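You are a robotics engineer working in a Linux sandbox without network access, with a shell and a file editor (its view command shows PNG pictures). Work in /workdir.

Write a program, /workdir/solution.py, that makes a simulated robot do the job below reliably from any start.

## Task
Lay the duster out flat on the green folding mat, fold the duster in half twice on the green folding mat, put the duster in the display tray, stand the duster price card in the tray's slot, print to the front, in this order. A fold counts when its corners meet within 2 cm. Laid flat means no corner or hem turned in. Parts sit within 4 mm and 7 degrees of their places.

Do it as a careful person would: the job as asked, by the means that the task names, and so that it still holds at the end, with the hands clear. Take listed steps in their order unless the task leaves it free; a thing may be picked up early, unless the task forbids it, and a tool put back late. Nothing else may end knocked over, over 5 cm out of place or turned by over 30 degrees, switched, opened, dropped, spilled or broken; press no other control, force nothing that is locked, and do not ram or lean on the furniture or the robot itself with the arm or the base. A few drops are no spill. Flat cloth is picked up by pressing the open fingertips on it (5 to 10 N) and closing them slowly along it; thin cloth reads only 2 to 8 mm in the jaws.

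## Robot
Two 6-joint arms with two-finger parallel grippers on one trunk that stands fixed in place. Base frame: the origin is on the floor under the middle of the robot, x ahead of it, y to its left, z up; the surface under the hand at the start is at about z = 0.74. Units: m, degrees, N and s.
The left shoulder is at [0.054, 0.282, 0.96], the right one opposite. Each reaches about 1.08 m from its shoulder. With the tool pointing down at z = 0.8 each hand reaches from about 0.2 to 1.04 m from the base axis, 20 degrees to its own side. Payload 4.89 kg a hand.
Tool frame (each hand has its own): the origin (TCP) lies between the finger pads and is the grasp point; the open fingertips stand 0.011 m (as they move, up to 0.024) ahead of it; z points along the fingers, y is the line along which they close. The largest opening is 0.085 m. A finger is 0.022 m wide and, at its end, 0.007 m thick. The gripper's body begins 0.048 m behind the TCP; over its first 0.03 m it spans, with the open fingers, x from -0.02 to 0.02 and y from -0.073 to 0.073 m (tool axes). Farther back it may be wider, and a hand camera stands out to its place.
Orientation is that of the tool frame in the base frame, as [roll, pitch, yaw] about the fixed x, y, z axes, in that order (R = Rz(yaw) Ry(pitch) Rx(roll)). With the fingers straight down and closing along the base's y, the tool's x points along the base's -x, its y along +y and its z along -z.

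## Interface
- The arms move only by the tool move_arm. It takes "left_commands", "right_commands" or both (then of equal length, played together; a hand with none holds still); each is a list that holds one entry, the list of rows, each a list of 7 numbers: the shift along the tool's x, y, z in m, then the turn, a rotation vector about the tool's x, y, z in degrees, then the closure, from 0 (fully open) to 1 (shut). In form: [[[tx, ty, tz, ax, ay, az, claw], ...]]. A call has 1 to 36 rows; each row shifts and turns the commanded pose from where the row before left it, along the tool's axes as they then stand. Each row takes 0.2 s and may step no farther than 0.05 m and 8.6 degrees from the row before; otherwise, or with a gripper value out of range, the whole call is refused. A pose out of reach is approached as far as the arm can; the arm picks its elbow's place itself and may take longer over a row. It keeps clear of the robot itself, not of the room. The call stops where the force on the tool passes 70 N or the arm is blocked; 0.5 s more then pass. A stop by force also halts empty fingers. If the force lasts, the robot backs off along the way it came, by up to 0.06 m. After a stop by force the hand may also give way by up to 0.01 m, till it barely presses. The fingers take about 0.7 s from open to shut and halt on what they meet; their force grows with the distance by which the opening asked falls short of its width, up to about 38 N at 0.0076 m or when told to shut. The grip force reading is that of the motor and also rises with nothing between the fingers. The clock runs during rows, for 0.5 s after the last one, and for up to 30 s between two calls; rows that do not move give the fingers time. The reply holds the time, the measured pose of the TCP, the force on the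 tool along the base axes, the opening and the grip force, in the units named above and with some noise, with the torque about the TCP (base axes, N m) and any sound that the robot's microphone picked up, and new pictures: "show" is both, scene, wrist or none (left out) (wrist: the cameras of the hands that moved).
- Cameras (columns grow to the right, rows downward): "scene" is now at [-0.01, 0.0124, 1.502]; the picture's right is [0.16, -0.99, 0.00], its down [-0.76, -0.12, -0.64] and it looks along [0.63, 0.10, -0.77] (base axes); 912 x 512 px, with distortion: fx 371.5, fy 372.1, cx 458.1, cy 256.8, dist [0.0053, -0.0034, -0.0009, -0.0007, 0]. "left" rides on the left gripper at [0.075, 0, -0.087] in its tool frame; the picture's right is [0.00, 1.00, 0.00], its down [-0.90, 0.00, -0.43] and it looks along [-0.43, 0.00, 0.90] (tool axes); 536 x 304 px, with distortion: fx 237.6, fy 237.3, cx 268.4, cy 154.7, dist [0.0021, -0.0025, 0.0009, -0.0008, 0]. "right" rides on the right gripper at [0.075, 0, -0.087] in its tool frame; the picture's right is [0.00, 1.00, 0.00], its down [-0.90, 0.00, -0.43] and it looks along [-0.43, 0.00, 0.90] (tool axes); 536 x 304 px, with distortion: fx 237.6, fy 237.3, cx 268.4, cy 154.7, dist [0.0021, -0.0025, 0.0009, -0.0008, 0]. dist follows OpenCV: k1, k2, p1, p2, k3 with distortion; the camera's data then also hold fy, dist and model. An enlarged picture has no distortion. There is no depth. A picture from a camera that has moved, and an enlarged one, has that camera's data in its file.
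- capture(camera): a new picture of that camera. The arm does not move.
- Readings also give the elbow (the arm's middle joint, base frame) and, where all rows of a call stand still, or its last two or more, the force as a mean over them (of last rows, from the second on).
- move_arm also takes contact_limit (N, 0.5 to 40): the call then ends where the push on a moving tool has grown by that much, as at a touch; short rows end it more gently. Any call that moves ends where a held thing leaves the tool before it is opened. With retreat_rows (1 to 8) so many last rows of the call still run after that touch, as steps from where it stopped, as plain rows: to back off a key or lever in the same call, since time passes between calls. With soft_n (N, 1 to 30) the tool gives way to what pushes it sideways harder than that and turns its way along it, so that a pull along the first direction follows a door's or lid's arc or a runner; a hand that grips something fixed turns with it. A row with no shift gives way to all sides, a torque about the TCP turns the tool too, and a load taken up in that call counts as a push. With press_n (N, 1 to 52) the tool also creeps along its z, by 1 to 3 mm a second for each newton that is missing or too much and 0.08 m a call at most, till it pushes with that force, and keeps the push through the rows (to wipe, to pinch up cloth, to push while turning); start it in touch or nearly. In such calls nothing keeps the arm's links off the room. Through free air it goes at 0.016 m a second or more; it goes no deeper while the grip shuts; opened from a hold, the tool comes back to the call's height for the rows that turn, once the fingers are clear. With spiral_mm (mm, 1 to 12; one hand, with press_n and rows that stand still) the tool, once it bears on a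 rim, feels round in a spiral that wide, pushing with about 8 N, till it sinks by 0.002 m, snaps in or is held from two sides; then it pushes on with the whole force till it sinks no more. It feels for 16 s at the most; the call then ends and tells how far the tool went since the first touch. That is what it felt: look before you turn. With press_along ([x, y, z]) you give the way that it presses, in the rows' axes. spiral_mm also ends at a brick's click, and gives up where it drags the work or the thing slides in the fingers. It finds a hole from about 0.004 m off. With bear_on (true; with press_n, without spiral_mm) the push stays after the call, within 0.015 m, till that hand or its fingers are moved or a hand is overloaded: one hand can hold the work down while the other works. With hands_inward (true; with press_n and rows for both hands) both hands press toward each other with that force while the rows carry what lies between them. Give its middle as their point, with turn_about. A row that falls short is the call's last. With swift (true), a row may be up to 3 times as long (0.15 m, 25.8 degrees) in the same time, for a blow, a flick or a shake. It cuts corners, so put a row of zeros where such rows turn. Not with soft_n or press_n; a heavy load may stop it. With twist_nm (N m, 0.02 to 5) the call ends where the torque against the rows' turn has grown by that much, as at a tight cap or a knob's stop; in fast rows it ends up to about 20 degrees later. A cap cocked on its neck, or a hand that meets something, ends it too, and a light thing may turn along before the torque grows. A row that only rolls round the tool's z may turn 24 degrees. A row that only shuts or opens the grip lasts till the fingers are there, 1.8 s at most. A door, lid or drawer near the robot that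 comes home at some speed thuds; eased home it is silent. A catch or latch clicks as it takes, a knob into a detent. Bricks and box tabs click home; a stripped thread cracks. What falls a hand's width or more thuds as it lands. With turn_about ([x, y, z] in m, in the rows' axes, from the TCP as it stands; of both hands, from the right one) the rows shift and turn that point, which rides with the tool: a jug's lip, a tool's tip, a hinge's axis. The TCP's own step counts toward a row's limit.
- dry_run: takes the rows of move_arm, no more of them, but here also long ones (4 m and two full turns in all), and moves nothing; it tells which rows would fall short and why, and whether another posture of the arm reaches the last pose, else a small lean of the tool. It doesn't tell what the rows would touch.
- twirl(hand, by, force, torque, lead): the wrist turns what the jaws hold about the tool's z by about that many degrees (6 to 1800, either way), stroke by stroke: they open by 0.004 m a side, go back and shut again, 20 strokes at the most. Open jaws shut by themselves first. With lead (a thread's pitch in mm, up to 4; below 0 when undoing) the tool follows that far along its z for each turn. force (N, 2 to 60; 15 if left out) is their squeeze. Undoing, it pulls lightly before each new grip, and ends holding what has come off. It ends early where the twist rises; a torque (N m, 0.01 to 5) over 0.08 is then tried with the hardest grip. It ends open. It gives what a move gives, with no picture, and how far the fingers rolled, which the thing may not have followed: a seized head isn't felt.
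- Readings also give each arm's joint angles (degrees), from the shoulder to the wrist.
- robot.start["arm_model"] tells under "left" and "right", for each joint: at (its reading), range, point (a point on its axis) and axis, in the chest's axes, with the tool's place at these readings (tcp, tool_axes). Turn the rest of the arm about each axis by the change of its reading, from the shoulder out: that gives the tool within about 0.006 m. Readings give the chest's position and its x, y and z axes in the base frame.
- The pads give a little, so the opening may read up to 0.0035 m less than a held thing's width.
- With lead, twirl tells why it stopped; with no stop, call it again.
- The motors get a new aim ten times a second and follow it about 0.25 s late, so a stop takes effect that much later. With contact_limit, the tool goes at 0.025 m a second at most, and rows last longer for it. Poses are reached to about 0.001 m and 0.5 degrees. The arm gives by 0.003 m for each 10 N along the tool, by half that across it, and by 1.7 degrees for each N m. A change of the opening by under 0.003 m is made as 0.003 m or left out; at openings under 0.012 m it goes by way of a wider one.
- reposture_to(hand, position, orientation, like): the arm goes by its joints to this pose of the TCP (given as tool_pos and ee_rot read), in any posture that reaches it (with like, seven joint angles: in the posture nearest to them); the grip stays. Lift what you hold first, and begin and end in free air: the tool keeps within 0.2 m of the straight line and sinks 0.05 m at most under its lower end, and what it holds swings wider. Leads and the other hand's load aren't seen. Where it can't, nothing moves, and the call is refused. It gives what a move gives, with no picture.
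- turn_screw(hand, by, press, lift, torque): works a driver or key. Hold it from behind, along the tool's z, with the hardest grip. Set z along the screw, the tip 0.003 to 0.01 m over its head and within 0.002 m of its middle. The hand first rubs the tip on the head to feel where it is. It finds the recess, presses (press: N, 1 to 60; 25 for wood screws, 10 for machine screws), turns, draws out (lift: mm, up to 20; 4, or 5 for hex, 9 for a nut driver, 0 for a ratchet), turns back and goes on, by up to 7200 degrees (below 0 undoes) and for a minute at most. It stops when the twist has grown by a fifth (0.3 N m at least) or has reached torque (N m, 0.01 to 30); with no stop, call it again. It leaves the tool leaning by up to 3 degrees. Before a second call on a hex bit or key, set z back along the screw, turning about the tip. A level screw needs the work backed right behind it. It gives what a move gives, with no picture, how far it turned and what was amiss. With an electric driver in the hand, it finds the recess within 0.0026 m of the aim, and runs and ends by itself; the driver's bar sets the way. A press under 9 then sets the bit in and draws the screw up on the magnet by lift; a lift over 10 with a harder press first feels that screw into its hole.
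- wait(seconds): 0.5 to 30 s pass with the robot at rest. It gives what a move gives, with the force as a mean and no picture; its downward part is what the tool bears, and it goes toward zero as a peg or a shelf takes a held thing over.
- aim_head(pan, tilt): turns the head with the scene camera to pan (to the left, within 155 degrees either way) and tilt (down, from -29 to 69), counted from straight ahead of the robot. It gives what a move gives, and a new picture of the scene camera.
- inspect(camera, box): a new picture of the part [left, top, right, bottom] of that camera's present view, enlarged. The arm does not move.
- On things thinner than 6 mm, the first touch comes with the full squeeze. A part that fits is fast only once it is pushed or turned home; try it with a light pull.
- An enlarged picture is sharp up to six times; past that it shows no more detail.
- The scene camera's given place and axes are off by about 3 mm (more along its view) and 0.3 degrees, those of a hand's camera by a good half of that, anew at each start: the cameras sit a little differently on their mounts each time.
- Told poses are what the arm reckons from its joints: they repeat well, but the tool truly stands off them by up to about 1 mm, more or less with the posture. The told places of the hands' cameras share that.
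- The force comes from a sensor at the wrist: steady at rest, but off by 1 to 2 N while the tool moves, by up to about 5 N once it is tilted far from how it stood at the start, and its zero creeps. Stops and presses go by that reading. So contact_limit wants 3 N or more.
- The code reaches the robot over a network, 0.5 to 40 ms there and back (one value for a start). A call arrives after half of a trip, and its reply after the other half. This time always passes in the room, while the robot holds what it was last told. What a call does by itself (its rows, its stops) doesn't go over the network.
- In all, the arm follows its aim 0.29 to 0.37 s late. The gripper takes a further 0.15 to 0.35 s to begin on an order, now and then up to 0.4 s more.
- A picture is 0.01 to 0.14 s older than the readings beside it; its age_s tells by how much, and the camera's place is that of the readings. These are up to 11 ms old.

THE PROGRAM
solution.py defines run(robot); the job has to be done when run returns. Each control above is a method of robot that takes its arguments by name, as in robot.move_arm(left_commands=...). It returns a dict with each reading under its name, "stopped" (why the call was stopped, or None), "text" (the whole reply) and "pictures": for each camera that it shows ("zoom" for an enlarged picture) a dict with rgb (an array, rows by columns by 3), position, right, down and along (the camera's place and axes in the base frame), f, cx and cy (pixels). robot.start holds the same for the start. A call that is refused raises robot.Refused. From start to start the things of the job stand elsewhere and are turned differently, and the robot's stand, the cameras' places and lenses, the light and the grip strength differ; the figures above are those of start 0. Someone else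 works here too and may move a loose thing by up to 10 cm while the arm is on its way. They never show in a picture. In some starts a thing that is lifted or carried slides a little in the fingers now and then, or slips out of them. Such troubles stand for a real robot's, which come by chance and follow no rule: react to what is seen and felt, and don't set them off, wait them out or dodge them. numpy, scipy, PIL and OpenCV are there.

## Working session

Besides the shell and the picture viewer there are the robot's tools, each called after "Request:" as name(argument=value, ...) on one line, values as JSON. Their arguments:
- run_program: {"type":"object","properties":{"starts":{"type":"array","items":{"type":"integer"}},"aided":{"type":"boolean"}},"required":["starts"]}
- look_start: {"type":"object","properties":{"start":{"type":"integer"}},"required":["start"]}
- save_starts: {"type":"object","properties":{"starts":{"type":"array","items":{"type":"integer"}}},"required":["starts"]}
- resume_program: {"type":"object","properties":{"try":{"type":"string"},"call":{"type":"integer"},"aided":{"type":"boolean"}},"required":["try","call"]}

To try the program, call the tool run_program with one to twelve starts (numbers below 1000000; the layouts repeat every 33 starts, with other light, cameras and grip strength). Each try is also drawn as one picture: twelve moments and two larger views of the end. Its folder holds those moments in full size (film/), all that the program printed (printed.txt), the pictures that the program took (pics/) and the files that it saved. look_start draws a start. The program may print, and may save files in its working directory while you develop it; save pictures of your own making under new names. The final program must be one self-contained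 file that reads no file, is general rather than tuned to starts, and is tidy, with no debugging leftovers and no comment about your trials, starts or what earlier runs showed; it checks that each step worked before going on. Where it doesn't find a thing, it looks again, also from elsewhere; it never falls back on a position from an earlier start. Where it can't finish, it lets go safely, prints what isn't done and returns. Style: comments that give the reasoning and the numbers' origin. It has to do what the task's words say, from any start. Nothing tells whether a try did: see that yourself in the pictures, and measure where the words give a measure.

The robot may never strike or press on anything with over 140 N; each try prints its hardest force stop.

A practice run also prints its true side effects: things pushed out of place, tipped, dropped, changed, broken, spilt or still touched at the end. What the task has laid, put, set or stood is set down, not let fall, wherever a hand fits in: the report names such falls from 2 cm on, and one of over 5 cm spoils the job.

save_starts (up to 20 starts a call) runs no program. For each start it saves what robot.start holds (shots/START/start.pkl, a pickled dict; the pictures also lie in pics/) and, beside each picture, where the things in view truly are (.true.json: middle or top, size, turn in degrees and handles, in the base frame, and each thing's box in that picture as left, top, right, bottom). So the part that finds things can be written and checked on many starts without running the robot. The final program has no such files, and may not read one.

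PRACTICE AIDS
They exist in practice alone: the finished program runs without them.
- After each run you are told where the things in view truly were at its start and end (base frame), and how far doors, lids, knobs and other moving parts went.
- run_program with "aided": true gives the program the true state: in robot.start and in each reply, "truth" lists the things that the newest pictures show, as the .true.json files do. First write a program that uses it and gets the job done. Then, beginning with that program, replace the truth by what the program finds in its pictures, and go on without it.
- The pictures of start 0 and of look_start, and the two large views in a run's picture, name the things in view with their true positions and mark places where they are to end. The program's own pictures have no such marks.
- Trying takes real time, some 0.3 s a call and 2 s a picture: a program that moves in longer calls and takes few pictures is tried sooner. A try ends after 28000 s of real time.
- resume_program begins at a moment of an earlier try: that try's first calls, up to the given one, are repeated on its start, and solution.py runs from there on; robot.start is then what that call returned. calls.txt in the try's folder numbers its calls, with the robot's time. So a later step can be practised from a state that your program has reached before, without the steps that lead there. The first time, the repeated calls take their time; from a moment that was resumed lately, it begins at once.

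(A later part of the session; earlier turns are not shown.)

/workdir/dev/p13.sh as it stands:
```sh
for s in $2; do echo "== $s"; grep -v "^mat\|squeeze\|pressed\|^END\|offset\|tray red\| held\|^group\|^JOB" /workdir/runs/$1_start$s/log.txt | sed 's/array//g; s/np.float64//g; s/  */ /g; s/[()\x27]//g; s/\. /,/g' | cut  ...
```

```bash
cd /workdir; sh dev/p13.sh 069 "41 48 74 81 107 114 140 147 173 180" 2>&1 | head -120; wc -l src/*.py
```

```text
== 41
 fake 0 [[183, 135], [184, -182], [-133, -184], [-132, 131]] 0.255
 clear [62] r, 135, [0., 0.]
 clear [37] r, 225, [0., 0.]
 park left
 clear [86] r, 135, [0., 0.]
 clear [58] r, 45, [0., 0.]
OK
 fake 1 [[180, -26], [179, -181], [-135, -180], [-137, -25]] 0.259
 stance left, 75, [ 5., 19.] right, 135, [0., 0.]
 clear [34, 103] l, 75, [ 5., 19.] r, 135, [0., 0.]
 carry [ 0.02 -0.05 0.07 180.33] l, 75, [-7., 13.], -54 r, 135, [ 0., -0.], 36
 carry [ 0.02 -0.28 0.35 180,] dodge 0, 0, 45
 l, 45, [-0., 45.], -99 r, 135, [0., 0.], 54
 carry [ 0.06 -0.15 0.03 180,] dodge 0, 0, 45
 l, 45, [-0., 45.], -86 r, 135, [-0., -0.], 43
 carry [ 0.06 0.07 0,180,] dodge 0, 0, 45
 l, 45, [-0., 46.], -75 r, 135, [-0., 30.], 34
OK
== 48
 fake 0 [[183, 135], [184, -182], [-133, -184], [-132, 131]] 0.255
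 clear [42] r, 135, [0., 0.]
 clear [37] r, 225, [0., 0.]
 park left
 clear [86] r, 135, [0., 0.]
 clear [88] r, 225, [0., 0.]
OK
 fake 1 [[180, -26], [179, -181], [-135, -180], [-137, -25]] 0.259
 stance left, 60, [11., 19.] right, 135, [0., 0.]
 clear [41, 103] l, 60, [11., 19.] r, 135, [0., 0.]
 carry [ 0.02 -0.05 0.07 180.27] l, 60, [-6., 9.], -74 r, 135, [ 0., -0.], 40
 carry [ 0.02 -0.28 0.35 180,] dodge 0, 0, 45
 l, 45, [-0., 45.], -106 r, 135, [-4., -2.], 57
 carry [ 0.06 -0.15 0.03 180,] dodge 0, 0, 45
 l, 45, [ 0., 45.], -92 r, 135, [0., 0.], 48
 carry [ 0.06 0.07 0,180,] dodge 0, 0, 45
 l, 45, [ 0., 45.], -79 r, 135, [ 0., 30.], 40
OK
== 74
 fake 0 [[183, 135], [184, -182], [-133, -184], [-132, 131]] 0.255
 stance right, 90, [0., 0.] left, 90, [0., 6.]
 clear [150, 139] r, 90, [0., 0.] l, 90, [0., 6.]
 carry [ 0.03 -0.03 0.18 90.34] l, 90, [-7., 8.], -49 r, 90, [0., 0.], 64
 carry [ 0.02 0.02 0.18 180,] dodge 0, 0, 45
 l, 180, [-0., 45.], 57 r, 180, [-0., 0.], -13
 carry [ 0.02 -0.1 0.08 180,] dodge 0, 0, 45
 l, 180, [-0., 45.], 52 r, 180, [ 0., 30.], 6
 carry [ 0.02 -0.17 0.01 180,] dodge 0, 0, 45
 l, 179, [ 1., 45.], 47 r, 180, [-0., 25.], 9
OK
== 81
 fake 0 [[183, 135], [184, -182], [-133, -184], [-132, 131]] 0.255
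 stance right, 90, [0., 0.] left, 90, [0., 6.]
 clear [149, 141] r, 90, [0., 0.] l, 90, [0., 6.]
 carry [ 0.03 -0.03 0.18 90.25] l, 90, [-8., 8.], -54 r, 90, [-0., 0.], 71
 carry [ 0.02 0.02 0.18 180,] dodge 0, 0, 45
 l, 180, [-0., 45.], 51 r, 179, [-0., 0.], -8
 carry [ 0.02 -0.1 0.08 180,] dodge 0, 0, 45
 l, -180, [-0., 45.], 45 r, 180, [-0., 30.], 9
 carry [ 0.02 -0.17 0.01 180,] dodge 0, 0, 45
 l, -180, [-0., 45.], 40 r, 179, [-0., 25.], 13
OK
== 107
 fake 1 [[179, -25], [179, -182], [-135, -179], [-137, -24]] 0.256
 fake 1 [[180, -26], [179, -181], [-135, -180], [-137, -25]] 0.259
 bare -0.001 0
 clear [146] r, -90, [0., 0.]
 bare 0.014 0
 stance right, 89, [ -1., -30.]
 clear [142] r, 89, [ -1., -30.]
 clear [151] l, 89, [ 0., 14.]
 carry [ 0.02 -0.11 0.06 89.22] l, 89, [ 0., 18.], -53 r, 89, [ -0., -18.], 70
 carry [-0.1 -0.09 0.18 90,] l, 90, [-16., 34.], -53 r, 90, [ 0., -18.], 71
 carry [ 0.05 -0.09 0.08 90,] l, 90, [-20., 18.], -48 r, 90, [-20., -18.], 65
 carry [ 0.12 -0.09 0.01 90,] l, 90, [-35., 18.], -45 r, 90, [-35., -18.], 61
OK
== 114
 fake 1 [[179, -25], [179, -182], [-135, -179], [-137, -24]] 0.256
 fake 1 [[180, -26], [179, -181], [-135, -180], [-137, -25]] 0.259
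 bare -0.001 0
 clear [145] r, -90, [0., 0.]
 bare 0.014 0
 stance right, 89, [ -1., -30.]
 clear [141] r, 89, [ -1., -30.]
 clear [151] l, 89, [ 0., 14.]
 carry [ 0.02 -0.11 0.06 88.92] l, 89, [ 1., 18.], -58 r, 89, [ -0., -18.], 77
 carry [-0.1 -0.09 0.18 90,] l, 90, [-19., 33.], -56 r, 90, [ -0., -18.], 76
 carry [ 0.05 -0.09 0.08 90,] l, 90, [-20., 18.], -52 r, 90, [-20., -18.], 73
 carry [ 0.12 -0.09 0.01 90,] l, 90, [-35., 18.], -50 r, 90, [-35., -18.], 72
OK
== 140
 fake 2 [[143, -11], [148, -167], [-11, -174], [-14, -17]] 0.011
 clear [4, -1] r, -88, [-32., -15.] l, 92, [-32., 13.]
 carry [ 0.13 -0.09 0.02 93.1 ] l, 92, [-32., 13.], -41 r, -88, [-31., -15.], -117
 carry [ 0.03 -0.09 0.2 92.63] l, 92, [-4., 17.], -48 r, -89, [ 0., -14.], -110
 carry [-0.1 -0.09 0.18 90,] l, 89, [-16., 34.], -53 r, -91, [ -0., -18.], -106
 carry [ 0.05 -0.09 0.08 90,] l, 88, [-20., 18.], -48 r, -91, [-20., -18.], -111
 carry [ 0.12 -0.09 0.01 90,] l, 89, [-35., 18.], -45 r, -92, [-35., -18.], -115
OK
 fake 2 [[143, -11], [148, -167], [-11, -174], [-14, -17]] 0.011
 clear [167] r, 226, [0., 0.]
OK
== 147
 fake 2 [[143, -11], [148, -167], [-11, -174], [-14, -17]] 0.011
 clear [8, 3] r, -88, [-32., -15.] l, 92, [-32., 13.]
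 carry [ 0.13 -0.09 0.02 92.72] l, 92, [-33., 13.], -46 r, -88, [-31., -15.], -107
 carry [ 0.03 -0.09 0.2 92.72] l, 92, [-5., 18.], -52 r, -88, [ 0., -14.], -105
 carry [-0.1 -0.09 0.18 90,] l, 89, [-21., 35.], -56 r, -91, [ 0., -18.], -102
 carry [ 0.05 -0.09 0.08 90,] l, 89, [-20., 18.], -52 r, -91, [-20., -18.], -104
 carry [ 0.12 -0.09 0.01 90,] l, 89, [-35., 18.], -50 r, -91, [-35., -18.], -105
OK
 fake 2 [[143, -11], [148, -167], [-11, -174], [-14, -17]] 0.011
 clear [171] r, 226, [0., 0.]
OK
== 173
 fake 2 [[143, -11], [148, -167], [-11, -174], [-14, -17]] 0.011
 clear [4, -1] r, -88, [-32., -15.] l, 92, [-32., 13.]
 carry [ 0.13 -0.09 0.02 92.86] l, 92, [-33., 13.], -42 r, -88, [-31., -15.], -117
 carry [ 0.03 -0.09 0.2 92.82] l, 92, [-3., 18.], -48 r, -88, [ 1., -14.], -111
 carry [0.34 0,0.22 0,] dodge 14, -14, 0
  264 src/a1.py
  133 src/a2.py
   90 src/a2b.py
  175 src/a3.py
  329 src/a4.py
  149 src/a5.py
  166 src/a6.py
  132 src/a7.py
   93 src/a8.py
 1531 total
```

```bash
cd /workdir; sh dev/p13.sh 069 "173 180" 2>&1 | tail -40; cat src/a1.py
```

```text
== 173
 fake 2 [[143, -11], [148, -167], [-11, -174], [-14, -17]] 0.011
 clear [4, -1] r, -88, [-32., -15.] l, 92, [-32., 13.]
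 carry [ 0.13 -0.09 0.02 92.86] l, 92, [-33., 13.], -42 r, -88, [-31., -15.], -117
 carry [ 0.03 -0.09 0.2 92.82] l, 92, [-3., 18.], -48 r, -88, [ 1., -14.], -111
 carry [0.34 0,0.22 0,] dodge 14, -14, 0
 l, -1, [17., 26.], -127 r, 179, [-0., -0.], -41
 carry [0.34 0.03 0.18 0,] dodge 14, -14, 0
 l, -1, [16., 29.], -125 r, 179, [ 0., -0.], -46
 carry [ 0.34 -0.07 0.08 0,] dodge 14, -14, 0
 l, -1, [24., 10.], -133 r, 179, [0., 0.], -24
 carry [ 0.34 -0.14 0.01 0,]FAIL Setback"the arms would be in each others way" [carry_to_tray, drape, carry, carry]
 fake 2 [[415, -147], [258, -149], [251, 6], [408, 8]] 0.002
 park left
 clear [27] r, 137, [0., 0.]
 REACH right row 2 row 2: the arm would meet the robots body; short by 0.033 m and 0.0 degrees
 MISS 0.063 [right]
FAIL Setbacka hand did not get down to the duster [pat, stroke, touch_down, touch_down]
== 180
 fake 2 [[143, -11], [148, -167], [-11, -174], [-14, -17]] 0.011
 clear [8, 3] r, -88, [-32., -15.] l, 92, [-32., 13.]
 carry [ 0.13 -0.09 0.02 92.76] l, 92, [-33., 13.], -46 r, -88, [-31., -15.], -108
 carry [ 0.03 -0.09 0.2 92.35] l, 91, [-5., 19.], -53 r, -89, [ 0., -14.], -105
 carry [ 0.34 0,0.22 -0,] dodge 14, -14, 0
 l, -1, [16., 24.], -131 r, 179, [0., 0.], -25
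 carry [ 0.34 0.03 0.18 -0,] dodge 14, -14, 0
 l, -1, [16., 26.], -129 r, 179, [-0., -0.], -32
 carry [ 0.34 -0.06 0.08 -0,] dodge 14, -14, 0
 l, -1, [24., 8.], -137 r, 179, [-0., 0.], -11
 carry [ 0.34 -0.13 0.01 -0,] dodge 14, -14, 0
 l, -1, [28., -0.], -140 r, 179, [ 0., -0.], 3
OK
 fake 2 [[415, -147], [258, -149], [251, 6], [408, 8]] 0.002
 clear [30] r, 137, [0., 0.]
OK
import itertools
import re
from collections import namedtuple

import cv2
import numpy as np
from scipy import ndimage, optimize
from scipy.spatial.transform import Rotation

HANDS = ('left', 'right')
SIDE = {'left': -1, 'right': 1}
OTHER = {'left': 'right', 'right': 'left'}
X, Y, UP = np.eye(3)
ZERO = np.zeros(3)
JAW = 0.085          # largest opening
MAT_TOP = 0.742      # the given table height and the 2 mm mat
MAT = np.array([0.40, 0.39])


class Setback(Exception):
    """A step did not work, or cannot be done as things lie."""


class Spoilt(Setback):
    """The folds may be out of line where that does not show; they have to be made anew."""


class Changed(Setback):
    """Things are not where they were seen; nothing has been touched."""


# ---------------------------------------------------------------- geometry

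def point(x, y, z=0.):
    return np.array([x, y, z], float)


def norm(v):
    return float(np.linalg.norm(v))


def unit(v):
    return np.asarray(v, float) / max(norm(v), 1e-9)


def level(v):
    return point(v[0], v[1])


def toward(degrees):
    return point(np.cos(np.radians(degrees)), np.sin(np.radians(degrees)))


def across(v):
    """The level direction a quarter turn to the left of v."""
    return np.cross(UP, v)


def bearing(v):
    return float(np.degrees(np.arctan2(v[1], v[0])))


def wrap(degrees):
    return (degrees + 180) % 360 - 180


# A place of a hand: the TCP, the bearing that its camera looks along (the fingers close across it),
# and the lean, a level vector in degrees that points the way the fingertips lean.
Pose = namedtuple('Pose', 'at heading lean', defaults=(ZERO,))
CAMERA = point(0.075, 0, -0.087)     # in the tool frame, as given


def axes(pose):
    swing = Rotation.from_rotvec(np.radians(np.cross(pose.lean, UP)))
    return (swing * Rotation.from_euler('z', pose.heading, degrees=True)).as_matrix() @ np.diag([-1., 1., -1.])


def shifted(pose, by):
    return pose._replace(at=pose.at + by)


def tip_length(opening):
    """How far the fingertips stand ahead of the TCP: they swing forward as they close."""
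    return float(np.interp(opening, [0, 0.03, 0.04, 0.06, JAW], [0.024, 0.0235, 0.0225, 0.019, 0.011]))


def to_tips(tool, opening):
    """From the TCP to the spot under the middle of the fingertips, at the height of their lowest edge."""
    edge = 0.011 * abs(tool[2, 0]) + (0.007 + opening / 2) * abs(tool[2, 1])
    return tip_length(opening) * tool[:, 2] - edge * UP


def on_tips(spot, heading, lean=ZERO, opening=0.):
    return Pose(spot - to_tips(axes(Pose(spot, heading, lean)), opening), heading, lean)


def hand_balls(pose, opening):
    """The hand as balls (middles, radii): fingers, links, knuckles, body, camera and wrist."""
    half = opening / 2
    balls = [(0, side * y, z, r) for side in (-1, 1) for y, z, r in
             ((half + 0.002, 0.008, 0.013), (half + 0.012, -0.022, 0.018), (0.043 + half / 4, -0.063, 0.022))]
    balls = np.array(balls + [(0, 0, -0.1, 0.042), (0, 0, -0.16, 0.042), (*CAMERA, 0.03), (0, 0, -0.24, 0.06)])
    return pose.at + balls[:, :3] @ axes(pose).T, balls[:, 3]


# ---------------------------------------------------------------- moving

class Arms:
    """Readings and moves in a work frame, which is set on the mat once that is found."""

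    def __init__(self, robot):
        self.robot = robot
        self.now = robot.start
        self.origin, self.frame = MAT_TOP * UP, np.eye(3)
        self.closure = {h: float(np.clip(1 - self.width(h) / JAW, 0, 1)) for h in HANDS}

    def local(self, place):
        return (np.asarray(place, float) - self.origin) @ self.frame

    def base(self, hand):
        return self.local(np.add(self.robot.start['chest position'], self.robot.start['arm_model'][hand]['point'][0]))

    def ahead(self):
        return bearing(X @ self.frame)

    def at(self, hand):
        return self.local(self.now[hand + '_tool_pos'])

    def tool(self, hand):
        return self.frame.T @ Rotation.from_euler('xyz', self.now[hand + '_ee_rot'], degrees=True).as_matrix()

    def force(self, hand):
        return np.array(self.now[hand + '_contact_force'], float) @ self.frame

    def width(self, hand):
        return self.now[hand + '_grip_width']

    def holds(self, hand):
        """Empty jaws read 0; a single layer of cloth or the card reads 1.3 mm or more."""
        return self.closure[hand] == 1 and self.width(hand) > 0.0007

    def tips(self, hand):
        return self.at(hand) + to_tips(self.tool(hand), self.width(hand))

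    def pose(self, hand):
        tool = self.tool(hand)
        lean = unit(level(tool[:, 2])) * np.degrees(np.arccos(np.clip(-tool[2, 2], -1, 1)))
        upright = Rotation.from_rotvec(np.radians(np.cross(lean, UP))).inv().apply(tool[:, 0])
        return Pose(self.at(hand), bearing(-upright), lean)

    # The link lengths below are read off robot.start['arm_model'].

    def plane(self, hand, pose):
        """The wrist's middle, and the bearing of the plane that the long links swing in, 0.134 m beside it."""
        wrist = pose.at - 0.242 * axes(pose)[:, 2] - self.base(hand)
        return wrist, bearing(wrist) - SIDE[hand] * np.degrees(np.arcsin(0.134 / max(norm(wrist[:2]), 0.2)))

    def reaches(self, hand, pose):
        """The two long links span 0.817 m; 2 cm are kept in hand, as a straight elbow follows badly."""
        wrist, plane = self.plane(hand, pose)
        normal = toward(plane + 90)
        span = wrist + 0.1 * unit(np.cross(normal, axes(pose)[:, 2]))
        return norm(span - (span @ normal) * normal) < 0.797

    def twist(self, hand, pose):
        """About the reading of the last joint, which stops at 175 degrees either way."""
        return wrap(pose.heading - self.plane(hand, pose)[1])

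    def reach(self, hand, spot, heading, lean=ZERO, opening=0., square=False, most=60):
        """The fingertips on spot, leaning away from the shoulder no more than it takes to get there.

        With square the lean stays across the closing line, so that both fingers stand equally low."""
        out = unit(level(spot - self.base(hand)))
        if square:
            out = toward(heading) * np.sign(out @ toward(heading))
        for extra in np.arange(0, 90, 1.5):
            pose = on_tips(spot, heading, lean + extra * out, opening)
            if norm(pose.lean) > most:
                break
            if self.reaches(hand, pose):
                return pose
        raise Setback(f'a place is out of the {hand} hand\'s reach')

    def rows(self, ways, step, swing=8):
        """Rows that lead the hands through their lists of poses in step, and the row that ends each leg."""
        now = {h: self.pose(h) for h in ways}
        rows, ends = {h: [] for h in ways}, []
        for leg in zip(*ways.values()):
            goal = dict(zip(ways, leg))
            turn = {h: wrap(goal[h].heading - now[h].heading) for h in ways}
            for h in ways:      # the long way round where the short one would run into the joint's stop
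                turn[h] += 360 * round((self.twist(h, goal[h]) - self.twist(h, now[h]) - turn[h]) / 360)
            count = 1 + int(max(max(norm(goal[h].at - now[h].at) / step,
                                    np.hypot(turn[h], norm(goal[h].lean - now[h].lean)) / swing) for h in ways))
            for h in ways:
                a, b = now[h], goal[h]
                track = [axes(Pose(None, a.heading + turn[h] * k, a.lean + (b.lean - a.lean) * k))
                         for k in np.linspace(0, 1, count + 1)]
                rows[h] += [[*(p.T @ (b.at - a.at) / count), *Rotation.from_matrix(p.T @ q).as_rotvec(degrees=True)]
                            for p, q in zip(track, track[1:])]
            now = goal
            ends.append(len(rows[h]))
        return rows, ends

    def send(self, rows, **options):
        commands = {h + '_commands': [[[float(x) for x in row] for row in rows[h]]] for h in rows}
        self.now = self.robot.move_arm(**commands, **options)
        for h in rows:
            self.closure[h] = rows[h][-1][6]
        for k in self.now:  #D
            if 'reach' in k: print('  REACH', k[:5], self.now[k])  #D
        return self.now['stopped']

    def meet(self, ways):
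        """Whether the arms would get in each other's way, or meet the trunk."""
        rows, _ = self.rows(ways, 0.2, 40)
        commands = {h + '_commands': [[[*map(float, row), float(self.closure[h])] for row in rows[h][:36]]] for h in rows}
        return 'would meet' in self.robot.dry_run(**commands)['text']

    def move(self, ways, step=0.045, opening=None, rest=0, **options):
        """Takes each hand through its poses, with one opening or one for each; tells whether all got to the last."""
        rows, ends = self.rows(ways, step)
        held = [h for h in ways if self.holds(h)] if opening is None else []
        counts = np.diff([0] + ends[:-1] + [ends[-1] + rest])
        for h in ways:
            closure = self.closure[h] if opening is None else 1 - np.asarray(opening) / JAW
            closures = np.repeat(np.broadcast_to(closure, len(ends)), counts)
            rows[h] = [row + [closure] for row, closure in zip(rows[h] + [[0.] * 6] * rest, closures)]
        for first in range(0, ends[-1] + rest, 36):
            stopped = self.send({h: rows[h][first:first + 36] for h in ways}, **options)
            if stopped:
                print('  MOVE', stopped[:90], [self.width(h) for h in HANDS])  #D
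                # A pleat that is drawn thin counts as lost, though the jaws still hold the rest.
                row = re.search(r'row (\d+).*left the tool', stopped)
                if row and held and all(map(self.holds, held)):
                    done = min(np.searchsorted(ends, first + int(row[1])), len(ends) - 1)
                    return self.move({h: way[done:] for h, way in ways.items()}, step, opening, rest, **options)
                return False
        miss = max(norm(self.at(h) - ways[h][-1].at) for h in ways)  #D
        if miss > 0.006: print('  MISS', round(miss, 3), list(ways))  #D
        return all(norm(self.at(h) - ways[h][-1].at) < 0.012 for h in ways)

    def grip(self, hands, openings, **options):
        """Runs the jaws through these openings. The hair of a shift keeps each row at 0.2 s."""
        return self.send({h: [[0.0004 * (-1) ** k, 0, 0, 0, 0, 0, 1 - opening / JAW]
                              for k, opening in enumerate(openings)] for h in hands}, **options)

    def aside(self, hand, by):
        """The present pose, shifted, and leaning more if it must."""
        return self.reach(hand, self.tips(hand) + by, *self.pose(hand)[1:], self.width(hand), most=70)

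    def rise(self, hands, by, **options):
        return self.move({h: [self.aside(h, by * UP)] for h in hands}, **options)

    def gaze(self, hand, target, distance, heading, lean=ZERO):
        """The pose whose camera has target at this distance, in the part of its picture that the fingers leave free."""
        out = unit(level(target - self.base(hand)))
        sight = unit([-0.29, 0, 1])      # in the tool frame: midway between the picture's top and the fingertips
        for extra in np.arange(0, 45, 2.):
            pose = Pose(target, heading, lean + extra * out)
            pose = shifted(pose, -axes(pose) @ (CAMERA + distance * sight))
            if self.reaches(hand, pose):
                break
        return pose
```

```bash
cd /workdir; cat src/a2.py src/a2b.py
```

```text
# ---------------------------------------------------------------- seeing

class View:
    """A picture, with its camera placed in the work frame."""

    def __init__(self, picture, arms):
        self.rgb = np.asarray(picture['rgb'], np.float32)
        self.eye = arms.local(picture['position'])
        self.axes = np.array([picture[k] for k in ('right', 'down', 'along')]) @ arms.frame
        self.focal = np.array([picture['f'], picture.get('fy', picture['f'])])
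        self.middle = np.array([picture['cx'], picture['cy']])
        self.dist = np.array(picture.get('dist', np.zeros(5)), float)

    def pixels(self, places):
        d = (np.asarray(places) - self.eye) @ self.axes.T
        x, y = np.moveaxis(np.clip(d[..., :2] / np.maximum(d[..., 2:], 1e-3), -2, 2), -1, 0)
        k1, k2, p1, p2, k3 = self.dist
        r2 = x * x + y * y
        radial = 1 + r2 * (k1 + r2 * (k2 + r2 * k3))
        bent = [x * radial + 2 * p1 * x * y + p2 * (r2 + 2 * x * x), y * radial + p1 * (r2 + 2 * y * y) + 2 * p2 * x * y]
        return np.stack(bent, -1) * self.focal + self.middle

    def colours(self, places):
        """The colours seen at a grid of places; black outside the picture."""
        at = self.pixels(places).astype(np.float32)
        return cv2.remap(self.rgb, at[..., 0], at[..., 1], cv2.INTER_LINEAR)

    def moved(self, places, origin, normal):
        """Where the lines of sight to places meet the plane through origin."""
        rays = places - self.eye
        return self.eye + rays * ((origin - self.eye) @ normal) / (rays @ normal)[..., None]


class Patch:
    """Views from one place drawn to scale on a plane: columns run along first, rows along second."""

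    def __init__(self, views, middle, half, pitch=0.001, first=X, second=Y):
        count = np.round(np.broadcast_to(half, 2) / pitch).astype(int)
        self.pitch, self.steps = pitch, np.array([first, second]) * pitch
        self.corner = middle - count @ self.steps
        cells = np.stack(np.meshgrid(*(np.arange(2 * n + 1) for n in count)), -1)
        self.places = self.place(cells)
        self.view = views[0]
        self.rgb = np.max([view.colours(self.places) for view in views], 0)
        self.r, self.g, self.b = np.moveaxis(cv2.GaussianBlur(self.rgb, (0, 0), 0.8), -1, 0)

    def place(self, cells):
        return self.corner + np.asarray(cells) @ self.steps

    def sample(self, image, places):
        cells = (np.asarray(places) - self.corner) @ np.linalg.pinv(self.steps)
        return ndimage.map_coordinates(image.astype(np.float32), [cells[..., 1], cells[..., 0]], order=1)

    # Colours are told by the channels' ratios, which shade and exposure leave alone.

    def green(self):
        return (self.g > 1.35 * self.r + 2) & (self.g > 1.08 * self.b)

    def red(self):
        return (self.r > 1.45 * self.g + 6) & (self.r > 1.45 * self.b + 6) & (self.g < 1.6 * self.b + 6)

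    def yellowish(self):
        """Duster, card and wood. A blurred edge is taken where the colour has fallen to about half."""
        yellow = np.minimum(self.r, self.g) - self.b
        near = ndimage.maximum_filter(yellow, int(0.009 / self.pitch))
        return (yellow > 0.42 * near) & (yellow > 0.25 * self.g + 4)

    def hue(self):
        """0 for red, 1 for pure yellow: wood is at 0.6, the duster at 0.8, the card at 1."""
        return (self.g - self.b) / np.maximum(self.r - self.b, 1)

    def pale(self):
        """Tells the wood, which scores up to 0.51 here, from the duster's fuller yellow, which scores 0.6 or more."""
        return self.hue() - 0.5 * self.b / np.maximum(self.g, 1) < 0.56

    def piece(self, mask, least, colour=None, join=0.):
        """The mask's largest piece that is mostly of this colour, with like ones within join of it; None under the least area."""
        closed = cv2.morphologyEx(mask.astype(np.uint8), cv2.MORPH_CLOSE, np.ones((5, 5), np.uint8))
        count, labels, stats, middles = cv2.connectedComponentsWithStats(closed)
        areas = stats[:, 4] * self.pitch ** 2
        like = [k for k in range(1, count) if areas[k] > least / 8 and (colour is None or colour[labels == k].mean() > 0.5)]
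        main = max(like, key=areas.__getitem__, default=0)
        like = [k for k in like if norm(middles[k] - middles[main]) * self.pitch <= join]
        return ndimage.binary_fill_holes(np.isin(labels, like)) if areas[like].sum() > least else None

    def stripes(self):
        """How much redder than the cloth round it each place is: the duster's check reads 0.1 to 0.3."""
        hue = np.where(self.yellowish() | (self.r > self.b + 30), self.hue(), 1).clip(0, 1)
        size = np.ones((int(0.007 / self.pitch) | 1,) * 2, np.uint8)
        return cv2.morphologyEx(hue.astype(np.float32), cv2.MORPH_BLACKHAT, size)

    def outline(self, mask):
        """The places along the rim of the mask's largest piece."""
        rims = cv2.findContours(mask.astype(np.uint8), cv2.RETR_EXTERNAL, cv2.CHAIN_APPROX_NONE)[0]
        return self.place(max(rims, key=cv2.contourArea)[:, 0]) if rims else np.zeros((0, 3))

    def fit(self, mask, model, starts):
        """The parameters with which the points of model cast the mask's convex outline, and the mean miss.

        The two outlines are compared by how far they reach in each of 48 directions."""
        first, second = self.steps / self.pitch
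        fan = np.array([np.cos(a) * first + np.sin(a) * second for a in np.arange(48) * np.pi / 24]).T
        seen = (self.places[mask] @ fan).max(0)

        def miss(values):
            return (self.view.moved(model(*values), self.corner, np.cross(first, second)) @ fan).max(0) - seen
        best = min((optimize.least_squares(miss, start, loss='cauchy', f_scale=2 * self.pitch, x_scale='jac')
                    for start in starts), key=lambda result: result.cost)
        return best.x, float(np.abs(best.fun).mean())


def bounding_box(places):
    """Middle, sides and bearing (within 45 degrees) of the smallest rectangle round these places."""
    middle, sides, turn = cv2.minAreaRect(places[:, :2].astype(np.float32))
    quarters = round(turn / 90)
    return point(*middle), np.roll(sides, quarters), turn - 90 * quarters


def find_mat(view, near, half):
    """The mat's middle, the bearing of a side, and whether that is known to be the red tray's side; or None."""
    patch = Patch([view], near, half, 0.003)
    rim = patch.outline(ndimage.binary_opening(patch.green(), iterations=2))
    if len(rim) < 100:
        return None
    middle, sides, turn = bounding_box(rim)
    if np.abs(sides - MAT.mean()).max() > 0.025:
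        return None
    beside = np.linalg.norm(patch.places - middle, axis=-1) < 0.5
    tray = patch.places[ndimage.binary_opening(patch.red() & beside, iterations=4)]
    sided = len(tray) * patch.pitch ** 2 > 0.01
    return middle, turn + (90 * round((bearing(tray.mean(0) - middle) - turn) / 90) if sided else 0), sided


# Sizes of the things, with heights counted from the mat's top. The table is 2 mm lower.
TABLE, RIM, SLOT_TOP, STAND_TOP = -0.002, 0.027, 0.048, 0.022
SLOT_BACK, SLOT_LENGTH, SLOT_DEPTH = 0.116, 0.101, 0.018
CARD_LENGTH, CARD_HEIGHT, CARD_TOP = 0.098, 0.072, 0.076
Thing = namedtuple('Thing', 'at turn')


def box(xs, ys, zs):
    return np.array([(x, y, z) for x in xs for y in ys for z in zs], float)


def placed(shape, thing):
    along = toward(thing.turn)
    return thing.at + shape @ np.array([along, across(along), UP])


TRAY = np.vstack([box((-0.11, 0.11), (-0.1, 0.1), (TABLE, RIM)), box((-0.1, 0.1), (-0.11, 0.11), (TABLE, RIM)),
                  box((-0.107, 0.107), (-0.107, 0.107), (TABLE, RIM)),
                  box((-0.055, 0.055), (0.11, 0.122), (TABLE, SLOT_TOP))])
STAND = box((-0.06, 0.06), (-0.025, 0.025), (TABLE, STAND_TOP))
STANDING_CARD = box((-CARD_LENGTH / 2, CARD_LENGTH / 2), (0,), (STAND_TOP, CARD_TOP))


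def locate(patch, shapes, turns, within):
    """The upright thing whose outline best fits one of these pairs of a mask and a shape, or None."""
    fits = [patch.fit(mask, lambda x, y, turn: placed(shape, Thing(point(x, y), turn)),
                      [(*patch.places[mask].mean(0)[:2], turn) for turn in turns]) for mask, shape in shapes if mask is not None]
    (x, y, turn), miss = min(fits, key=lambda fit: fit[1], default=(ZERO, np.inf))
    P['miss'] = [round(f[1] * 1000, 1) for f in fits]  #D
    return Thing(point(x, y), turn) if miss < within else None


def find_tray(views, near):
    """The tray's middle and turn; its slot is at the back, a quarter turn to the left of that."""
    patch = Patch(views, near + RIM * UP, 0.3, 0.002)
    return locate(patch, [(patch.piece(ndimage.binary_opening(patch.red()), 0.004), TRAY)], (0, 90, 180, 270), 0.005)


def tray_stays(view, tray):
    """Whether the red in a view that shows only part of the tray still lies within its known outline."""
    patch = Patch([view], tray.at + RIM * UP, 0.25, 0.002)
    outline = view.moved(placed(TRAY, tray), patch.corner, UP)
    fan = np.array([toward(a) for a in range(0, 360, 15)]).T
    red = patch.places[ndimage.binary_opening(patch.red(), iterations=2)]
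    astray = ((red @ fan - (outline @ fan).max(0)).max(1) > 0.012).sum() * patch.pitch ** 2
    print('  tray red', len(red) * patch.pitch ** 2, astray)  #D
    return astray < 5e-4


def find_stand(views, near):
    patch = Patch(views, near + STAND_TOP * UP, 0.3, 0.0015)
    yellow = np.minimum(patch.r, patch.g) - patch.b
    wood = ndimage.binary_opening((yellow > 0.25 * patch.g + 2) & (abs(patch.hue() - 0.65) < 0.22), iterations=2)
    wood = patch.piece(wood, 0.001, patch.pale(), join=0.08)      # the card may cut it in two
    if wood is None:
        return None
    with_card = patch.piece(wood | (yellow > 0.4 * patch.g + 4) & (patch.hue() > 0.92), 0.001)
    stand = locate(patch, [(wood, STAND), (with_card, np.vstack([STAND, STANDING_CARD]))], (-60, 0, 60), 0.007)
    return stand and Thing(stand.at, wrap(2 * stand.turn) / 2)


def card_mask(patch):
    """The card is yellow all round its print."""
    return patch.piece(patch.yellowish() & (patch.hue() > 0.9), 5e-4)


def printed(patch, mask):
    """Whether the card shows its print: heading and price labels cover about half of it, while its back is plain yellow."""
    face = cv2.fillConvexPoly(np.zeros(mask.shape, np.uint8), cv2.convexHull(cv2.findNonZero(mask.astype(np.uint8))), 1) > 0
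    P['print'] = 1 - (patch.yellowish() & (patch.hue() > 0.9))[face].mean()  #D
    return (patch.yellowish() & (patch.hue() > 0.9))[face].mean() < 0.75


def find_slot(view, tray):
    """The two ends of as much of the tray's slot as is in view: a thin dark line with red on both sides."""
    along = toward(tray.turn)
    patch = Patch([view], placed(point(0, SLOT_BACK, SLOT_TOP), tray), (0.066, 0.014), 0.0003, along, across(along))
    redness, red, places = patch.r - patch.g, patch.red(), patch.places[7:-7]      # the banks are 7 rows off
    banks = np.minimum(redness[:-14], redness[14:])
    contrast = np.where(red[:-14] & red[14:], 1 - redness[7:-7] / np.maximum(banks, 1), 0)
    dark = ndimage.binary_opening(contrast > max(0.45 * np.percentile(contrast.max(0), 70), 0.1), np.ones((1, 9)))
    row = np.argmax(ndimage.uniform_filter1d(dark.sum(1), 5))
    dark[np.abs(np.arange(len(dark)) - row) > 8] = False
    if dark.any(0).sum() * patch.pitch < 0.04:
        return None
    middle, way, _ = line_through(places.swapaxes(0, 1)[dark.T])
    run = (places[dark] - middle) @ way
    return middle + np.outer((run.min(), run.max()), way)
```

```bash
cd /workdir; cat src/a3.py
```

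```text
DUSTER = 0.317       # its side
CHECK = 0.059        # the pitch of its five red lines each way
MARGIN = 0.04        # from the outer lines to the hems
CLOTH = 0.002        # the height of one layer
# Corners and hems are counted round from the front left; hem k runs from corner k to the next.
CORNERS = np.array([(-1, -1, 0), (1, -1, 0), (1, 1, 0), (-1, 1, 0)]) * DUSTER / 2
FRONT, RIGHT, BACK, LEFT = range(4)
Corner = namedtuple('Corner', 'at inward merit')


def line_through(places):
    """A point of the best line, its direction from the first place to the last, and the scatter about it."""
    middle = places.mean(0)
    _, spread, directions = np.linalg.svd(places - middle, full_matrices=False)
    return middle, directions[0] * np.sign(directions[0] @ (places[-1] - places[0])), spread[1] / len(places) ** 0.5


class Duster:
    """The duster as one patch shows it."""

    def __init__(self, patch, mask):
        self.patch, self.mask = patch, mask
        self.stripes = patch.stripes() * ndimage.binary_erosion(mask, iterations=2)
        self.cells = patch.places[mask]
        self.middle, self.area = self.cells.mean(0), mask.sum() * patch.pitch ** 2
        rim = ndimage.gaussian_filter1d(patch.outline(mask), 1.5, axis=0, mode='wrap')
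        way = np.r_[0, np.cumsum(np.linalg.norm(np.diff(rim, axis=0), axis=1))]
        self.rim = np.stack([np.interp(np.arange(0, way[-1], 0.002), way, c) for c in rim.T], 1)     # every 2 mm
        self.square = self.check()
        self.orient(X, Y)

    def orient(self, right, back):
        """Counts corners and sides with the check's lines nearest to these directions as right and back."""
        self.axes = placed(np.array([right, back, UP]), Thing(ZERO, self.square.turn))
        self.ends, self.bows = self.quadrangle()

    def inward(self, place, radius=0.04):
        near = np.linalg.norm(self.cells - place, axis=1) < radius
        return unit(level(self.cells[near].mean(0) - place))

    def corner(self, k):
        """A true corner is square, has straight hems, and a red line meets each hem some 0.04 m from it."""
        tip = self.rim[k]
        hems = [line_through(self.rim.take(k + side * np.arange(3, 21), axis=0, mode='wrap')) for side in (-1, 1)]
        a, b = hems[0][1], hems[1][1]
        angle = np.degrees(np.arccos(np.clip(a @ b, -1, 1)))
        blunt = max(abs(across(d) @ (tip - p)) for p, d, _ in hems)
        shape = np.exp(-((angle - 92) / 35) ** 2 - ((hems[0][2] + hems[1][2]) / 0.003) ** 2 - (blunt / 0.007) ** 2)
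        reach, run = np.linspace(0.031, 0.043, 13)[:, None, None], np.linspace(0.005, 0.04, 18)[:, None]
        check = min(self.patch.sample(self.stripes, tip + reach * p + run * q).mean(1).max() for p, q in ((a, b), (b, a)))
        return Corner(tip, self.inward(tip), shape * (0.4 + 0.6 * min(check / 0.08, 1)))

    def corners(self):
        """Every place where the outline juts out, with its merit (0 to 1) as a corner of the cloth."""
        jut = np.linalg.norm(self.rim - (np.roll(self.rim, 10, 0) + np.roll(self.rim, -10, 0)) / 2, axis=1)
        outside = self.patch.sample(ndimage.uniform_filter(self.mask.astype(float), int(0.03 / self.patch.pitch)), self.rim) < 0.46
        peaks = (jut == ndimage.maximum_filter1d(jut, 17, mode='wrap')) & (jut > 0.004) & outside
        return [self.corner(k) for k in np.flatnonzero(peaks)]

    def handles(self, lane, tried):
        """Pairs of places for the left hand and the right; first those that are most likely the ends of one hem.

        The line between them will be turned to the bearing lane. It may start from as far as 25 degrees beyond
        straight back, or the arms would cross. At first a pair that needs little turning is preferred; later
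        any will do, except the one just tried."""
        def worth(pair):
            a, b = pair
            span, line = norm(b.at - a.at), unit(b.at - a.at)
            one_sided = abs(np.sign((self.cells - a.at) @ across(line)).mean())
            worth = (a.merit + b.merit + 0.4 * one_sided + 8 * min(span, 0.3) - 30 * max(span - DUSTER - 0.02, 0)
                     - 30 * max(0.16 - span, 0))
            if not tried:
                return worth - 1.5 * (1 - line @ toward(0.65 * lane))
            # Drawn out, the duster shows a hem as a straight stretch of its outline.
            straight = np.mean([np.linalg.norm(self.rim - place, axis=1).min() < 0.015 for place in np.linspace(a.at, b.at, 20)])
            again = all(any(norm(level(c.at - place)) < 0.06 for place in tried) for c in pair)
            return worth - 0.4 * (1 - line @ toward(lane)) + straight - 2 * again
        pairs = [(a, b) for a, b in itertools.permutations(self.corners(), 2)
                 if abs(wrap(bearing(b.at - a.at) - 35 - lane * 110 / 180)) < 80]
        return sorted(pairs, key=worth, reverse=True)

    def check(self):
        """Where the duster would lie if it were flat, going by the turn and the phase of its check."""
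        weights = (self.stripes[self.mask] - 0.04).clip(0)
        cells, weights = self.cells[weights > 0], weights[weights > 0]

        def wave(turn):
            return weights @ np.exp(2j * np.pi * (cells @ toward(turn)) / CHECK)
        turn = max(np.arange(-45., 45), key=lambda turn: abs(wave(turn)) + abs(wave(turn + 90)))
        middle = ZERO
        for along in (turn, turn + 90):
            seen = self.rim @ toward(along)
            line = np.angle(wave(along)) * CHECK / (2 * np.pi)
            middle = middle + toward(along) * (line + CHECK * round(((seen.min() + seen.max()) / 2 - line) / CHECK))
        return Thing(middle, turn)

    def quadrangle(self):
        """The outline's farthest places along the check's diagonals, in the order of CORNERS, and how far each side bows."""
        picks = [np.argmax(self.rim @ corner) for corner in CORNERS @ self.axes]
        ends, bows = self.rim[picks], []
        for a, b in zip(picks, np.roll(picks, -1)):
            arcs = [np.arange(p, p + (q - p) % len(self.rim) + 1) for p, q in ((a, b), (b, a))]
            side = self.rim.take(min(arcs, key=len), axis=0, mode='wrap')
            bows.append(np.abs((side - self.rim[a]) @ across(unit(self.rim[b] - self.rim[a]))).max())
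        return ends * [1, 1, 0], np.array(bows)

    def folds(self):
        """0, 1 or 2 if the duster lies neatly flat, folded once from side to side, or folded twice; else None.

        The least that turns in at a corner or hem is some 0.02 m; layers 0.02 m out of line widen a fold by 0.01 m."""
        sides = np.linalg.norm(np.roll(self.ends, -1, 0) - self.ends, axis=1)
        miss = np.linalg.norm(self.square.at + CORNERS @ self.axes - self.ends, axis=1).max()
        if sides.min() > 0.3 and sides.max() < DUSTER + 0.015 and miss < 0.012 and self.bows.max() < 0.011:
            return 0
        # Folded, the cloth fills the box round it; only the ends of a fold may be rounded.
        low, high = np.percentile(self.rim @ self.axes[:2].T, (8, 92), axis=0)
        over = high - low - DUSTER / 2
        fill = self.area / np.prod(high - low)
        if abs(over[0] + 0.002) < 0.012 and abs(over[1] - DUSTER / 2) < 0.012 and fill > 0.93 and self.bows[LEFT] < 0.012:
            return 1
        return 2 if abs(over - 0.007).max() < 0.021 and fill > 0.88 and sides.min() > 0.135 and self.bows.max() < 0.022 else None

    def gap(self):
        """How far the corners of a twice folded duster are seen apart, at its back left.

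        The top layer's hems lie MARGIN from its outer red lines, and one that is turned aside makes the outline bow.
        With even halves the open side is 0.155 m long; what the upper half has more, the lower one lacks."""
        right, back, _ = self.axes
        near = self.rim[np.linalg.norm(self.rim - self.ends[3], axis=1) < 0.06]
        corner = right * np.percentile(near @ right, 5) + back * np.percentile(near @ back, 95)
        offsets = np.linspace(0.025, 0.075, 51)
        short = np.hypot(self.red_line(corner - 0.045 * back, right, offsets) - MARGIN,
                         self.red_line(corner + 0.045 * right, -back, offsets) - MARGIN)
        long = norm(self.ends[3] - self.ends[0]) - 0.155
        return max(short, 1.6 * long, self.bows[[BACK, LEFT]].max())

    def red_line(self, near, way, offsets):
        """How far from near, along way, a red line crosses it: the offset with the most red within 0.025 m either side."""
        run = np.linspace(-0.025, 0.025, 25)[:, None] * across(way)
        return max(offsets, key=lambda offset: self.patch.sample(self.stripes, near + offset * way + run).mean())

    def crossing(self, side, share=0.5):
        """Where a red line meets this side of the outline, at about that share of its length; and the way inward."""
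        inward = -unit(CORNERS[side] + CORNERS[side - 3]) @ self.axes
        near = self.ends[side] + share * (self.ends[side - 3] - self.ends[side])
        near = near + across(inward) * self.red_line(near + 0.035 * inward, across(inward), np.linspace(-0.02, 0.02, 41))
        return self.edge(near, inward), inward

    def edge(self, near, inward):
        """Where the line through near, along inward, meets the outline."""
        rim = self.rim[np.linalg.norm(self.rim - near, axis=1) < 0.035] - near
        if not len(rim):
            raise Setback('the duster has no straight edge where one should be')
        return near + inward * (rim[np.argsort(np.abs(rim @ across(inward)))[:8]] @ inward).mean()

    def offset(self, view, place):
        """How far outline and check round place lie, in a close view, from where they were seen; None if gone."""
        close = Patch([view], point(*place[:2], CLOTH), 0.05)
        cloth = ndimage.binary_closing(np.pad(close.yellowish(), 3, 'edge'), iterations=2)[3:-3, 3:-3]
        now = np.dstack([cloth, 2 * close.stripes() * cloth]).astype(np.float32)
        then = np.dstack([self.patch.sample(image, close.places) for image in (self.mask, 2 * self.stripes)])
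        now, then = (cv2.GaussianBlur(image, (0, 0), 1.5) for image in (now, then))
        play = 16       # mm
        misfit = cv2.matchTemplate(now, then[play:-play, play:-play], cv2.TM_SQDIFF) / (101 - 2 * play) ** 2
        shifts = np.moveaxis(np.mgrid[-play:play + 1, -play:play + 1], 0, -1)[..., ::-1]
        best = np.unravel_index(np.argmin(misfit + 1e-5 * (shifts ** 2).sum(-1)), misfit.shape)
        print('  offset', shifts[best], round(float(misfit[best]), 3))  #D
        return shifts[best] @ close.steps if misfit[best] < 0.1 else None


def find_duster(patch):
    mask = patch.piece(patch.yellowish(), 0.004, ~patch.pale() & (patch.hue() < 0.93))
    return None if mask is None else Duster(patch, mask)
```

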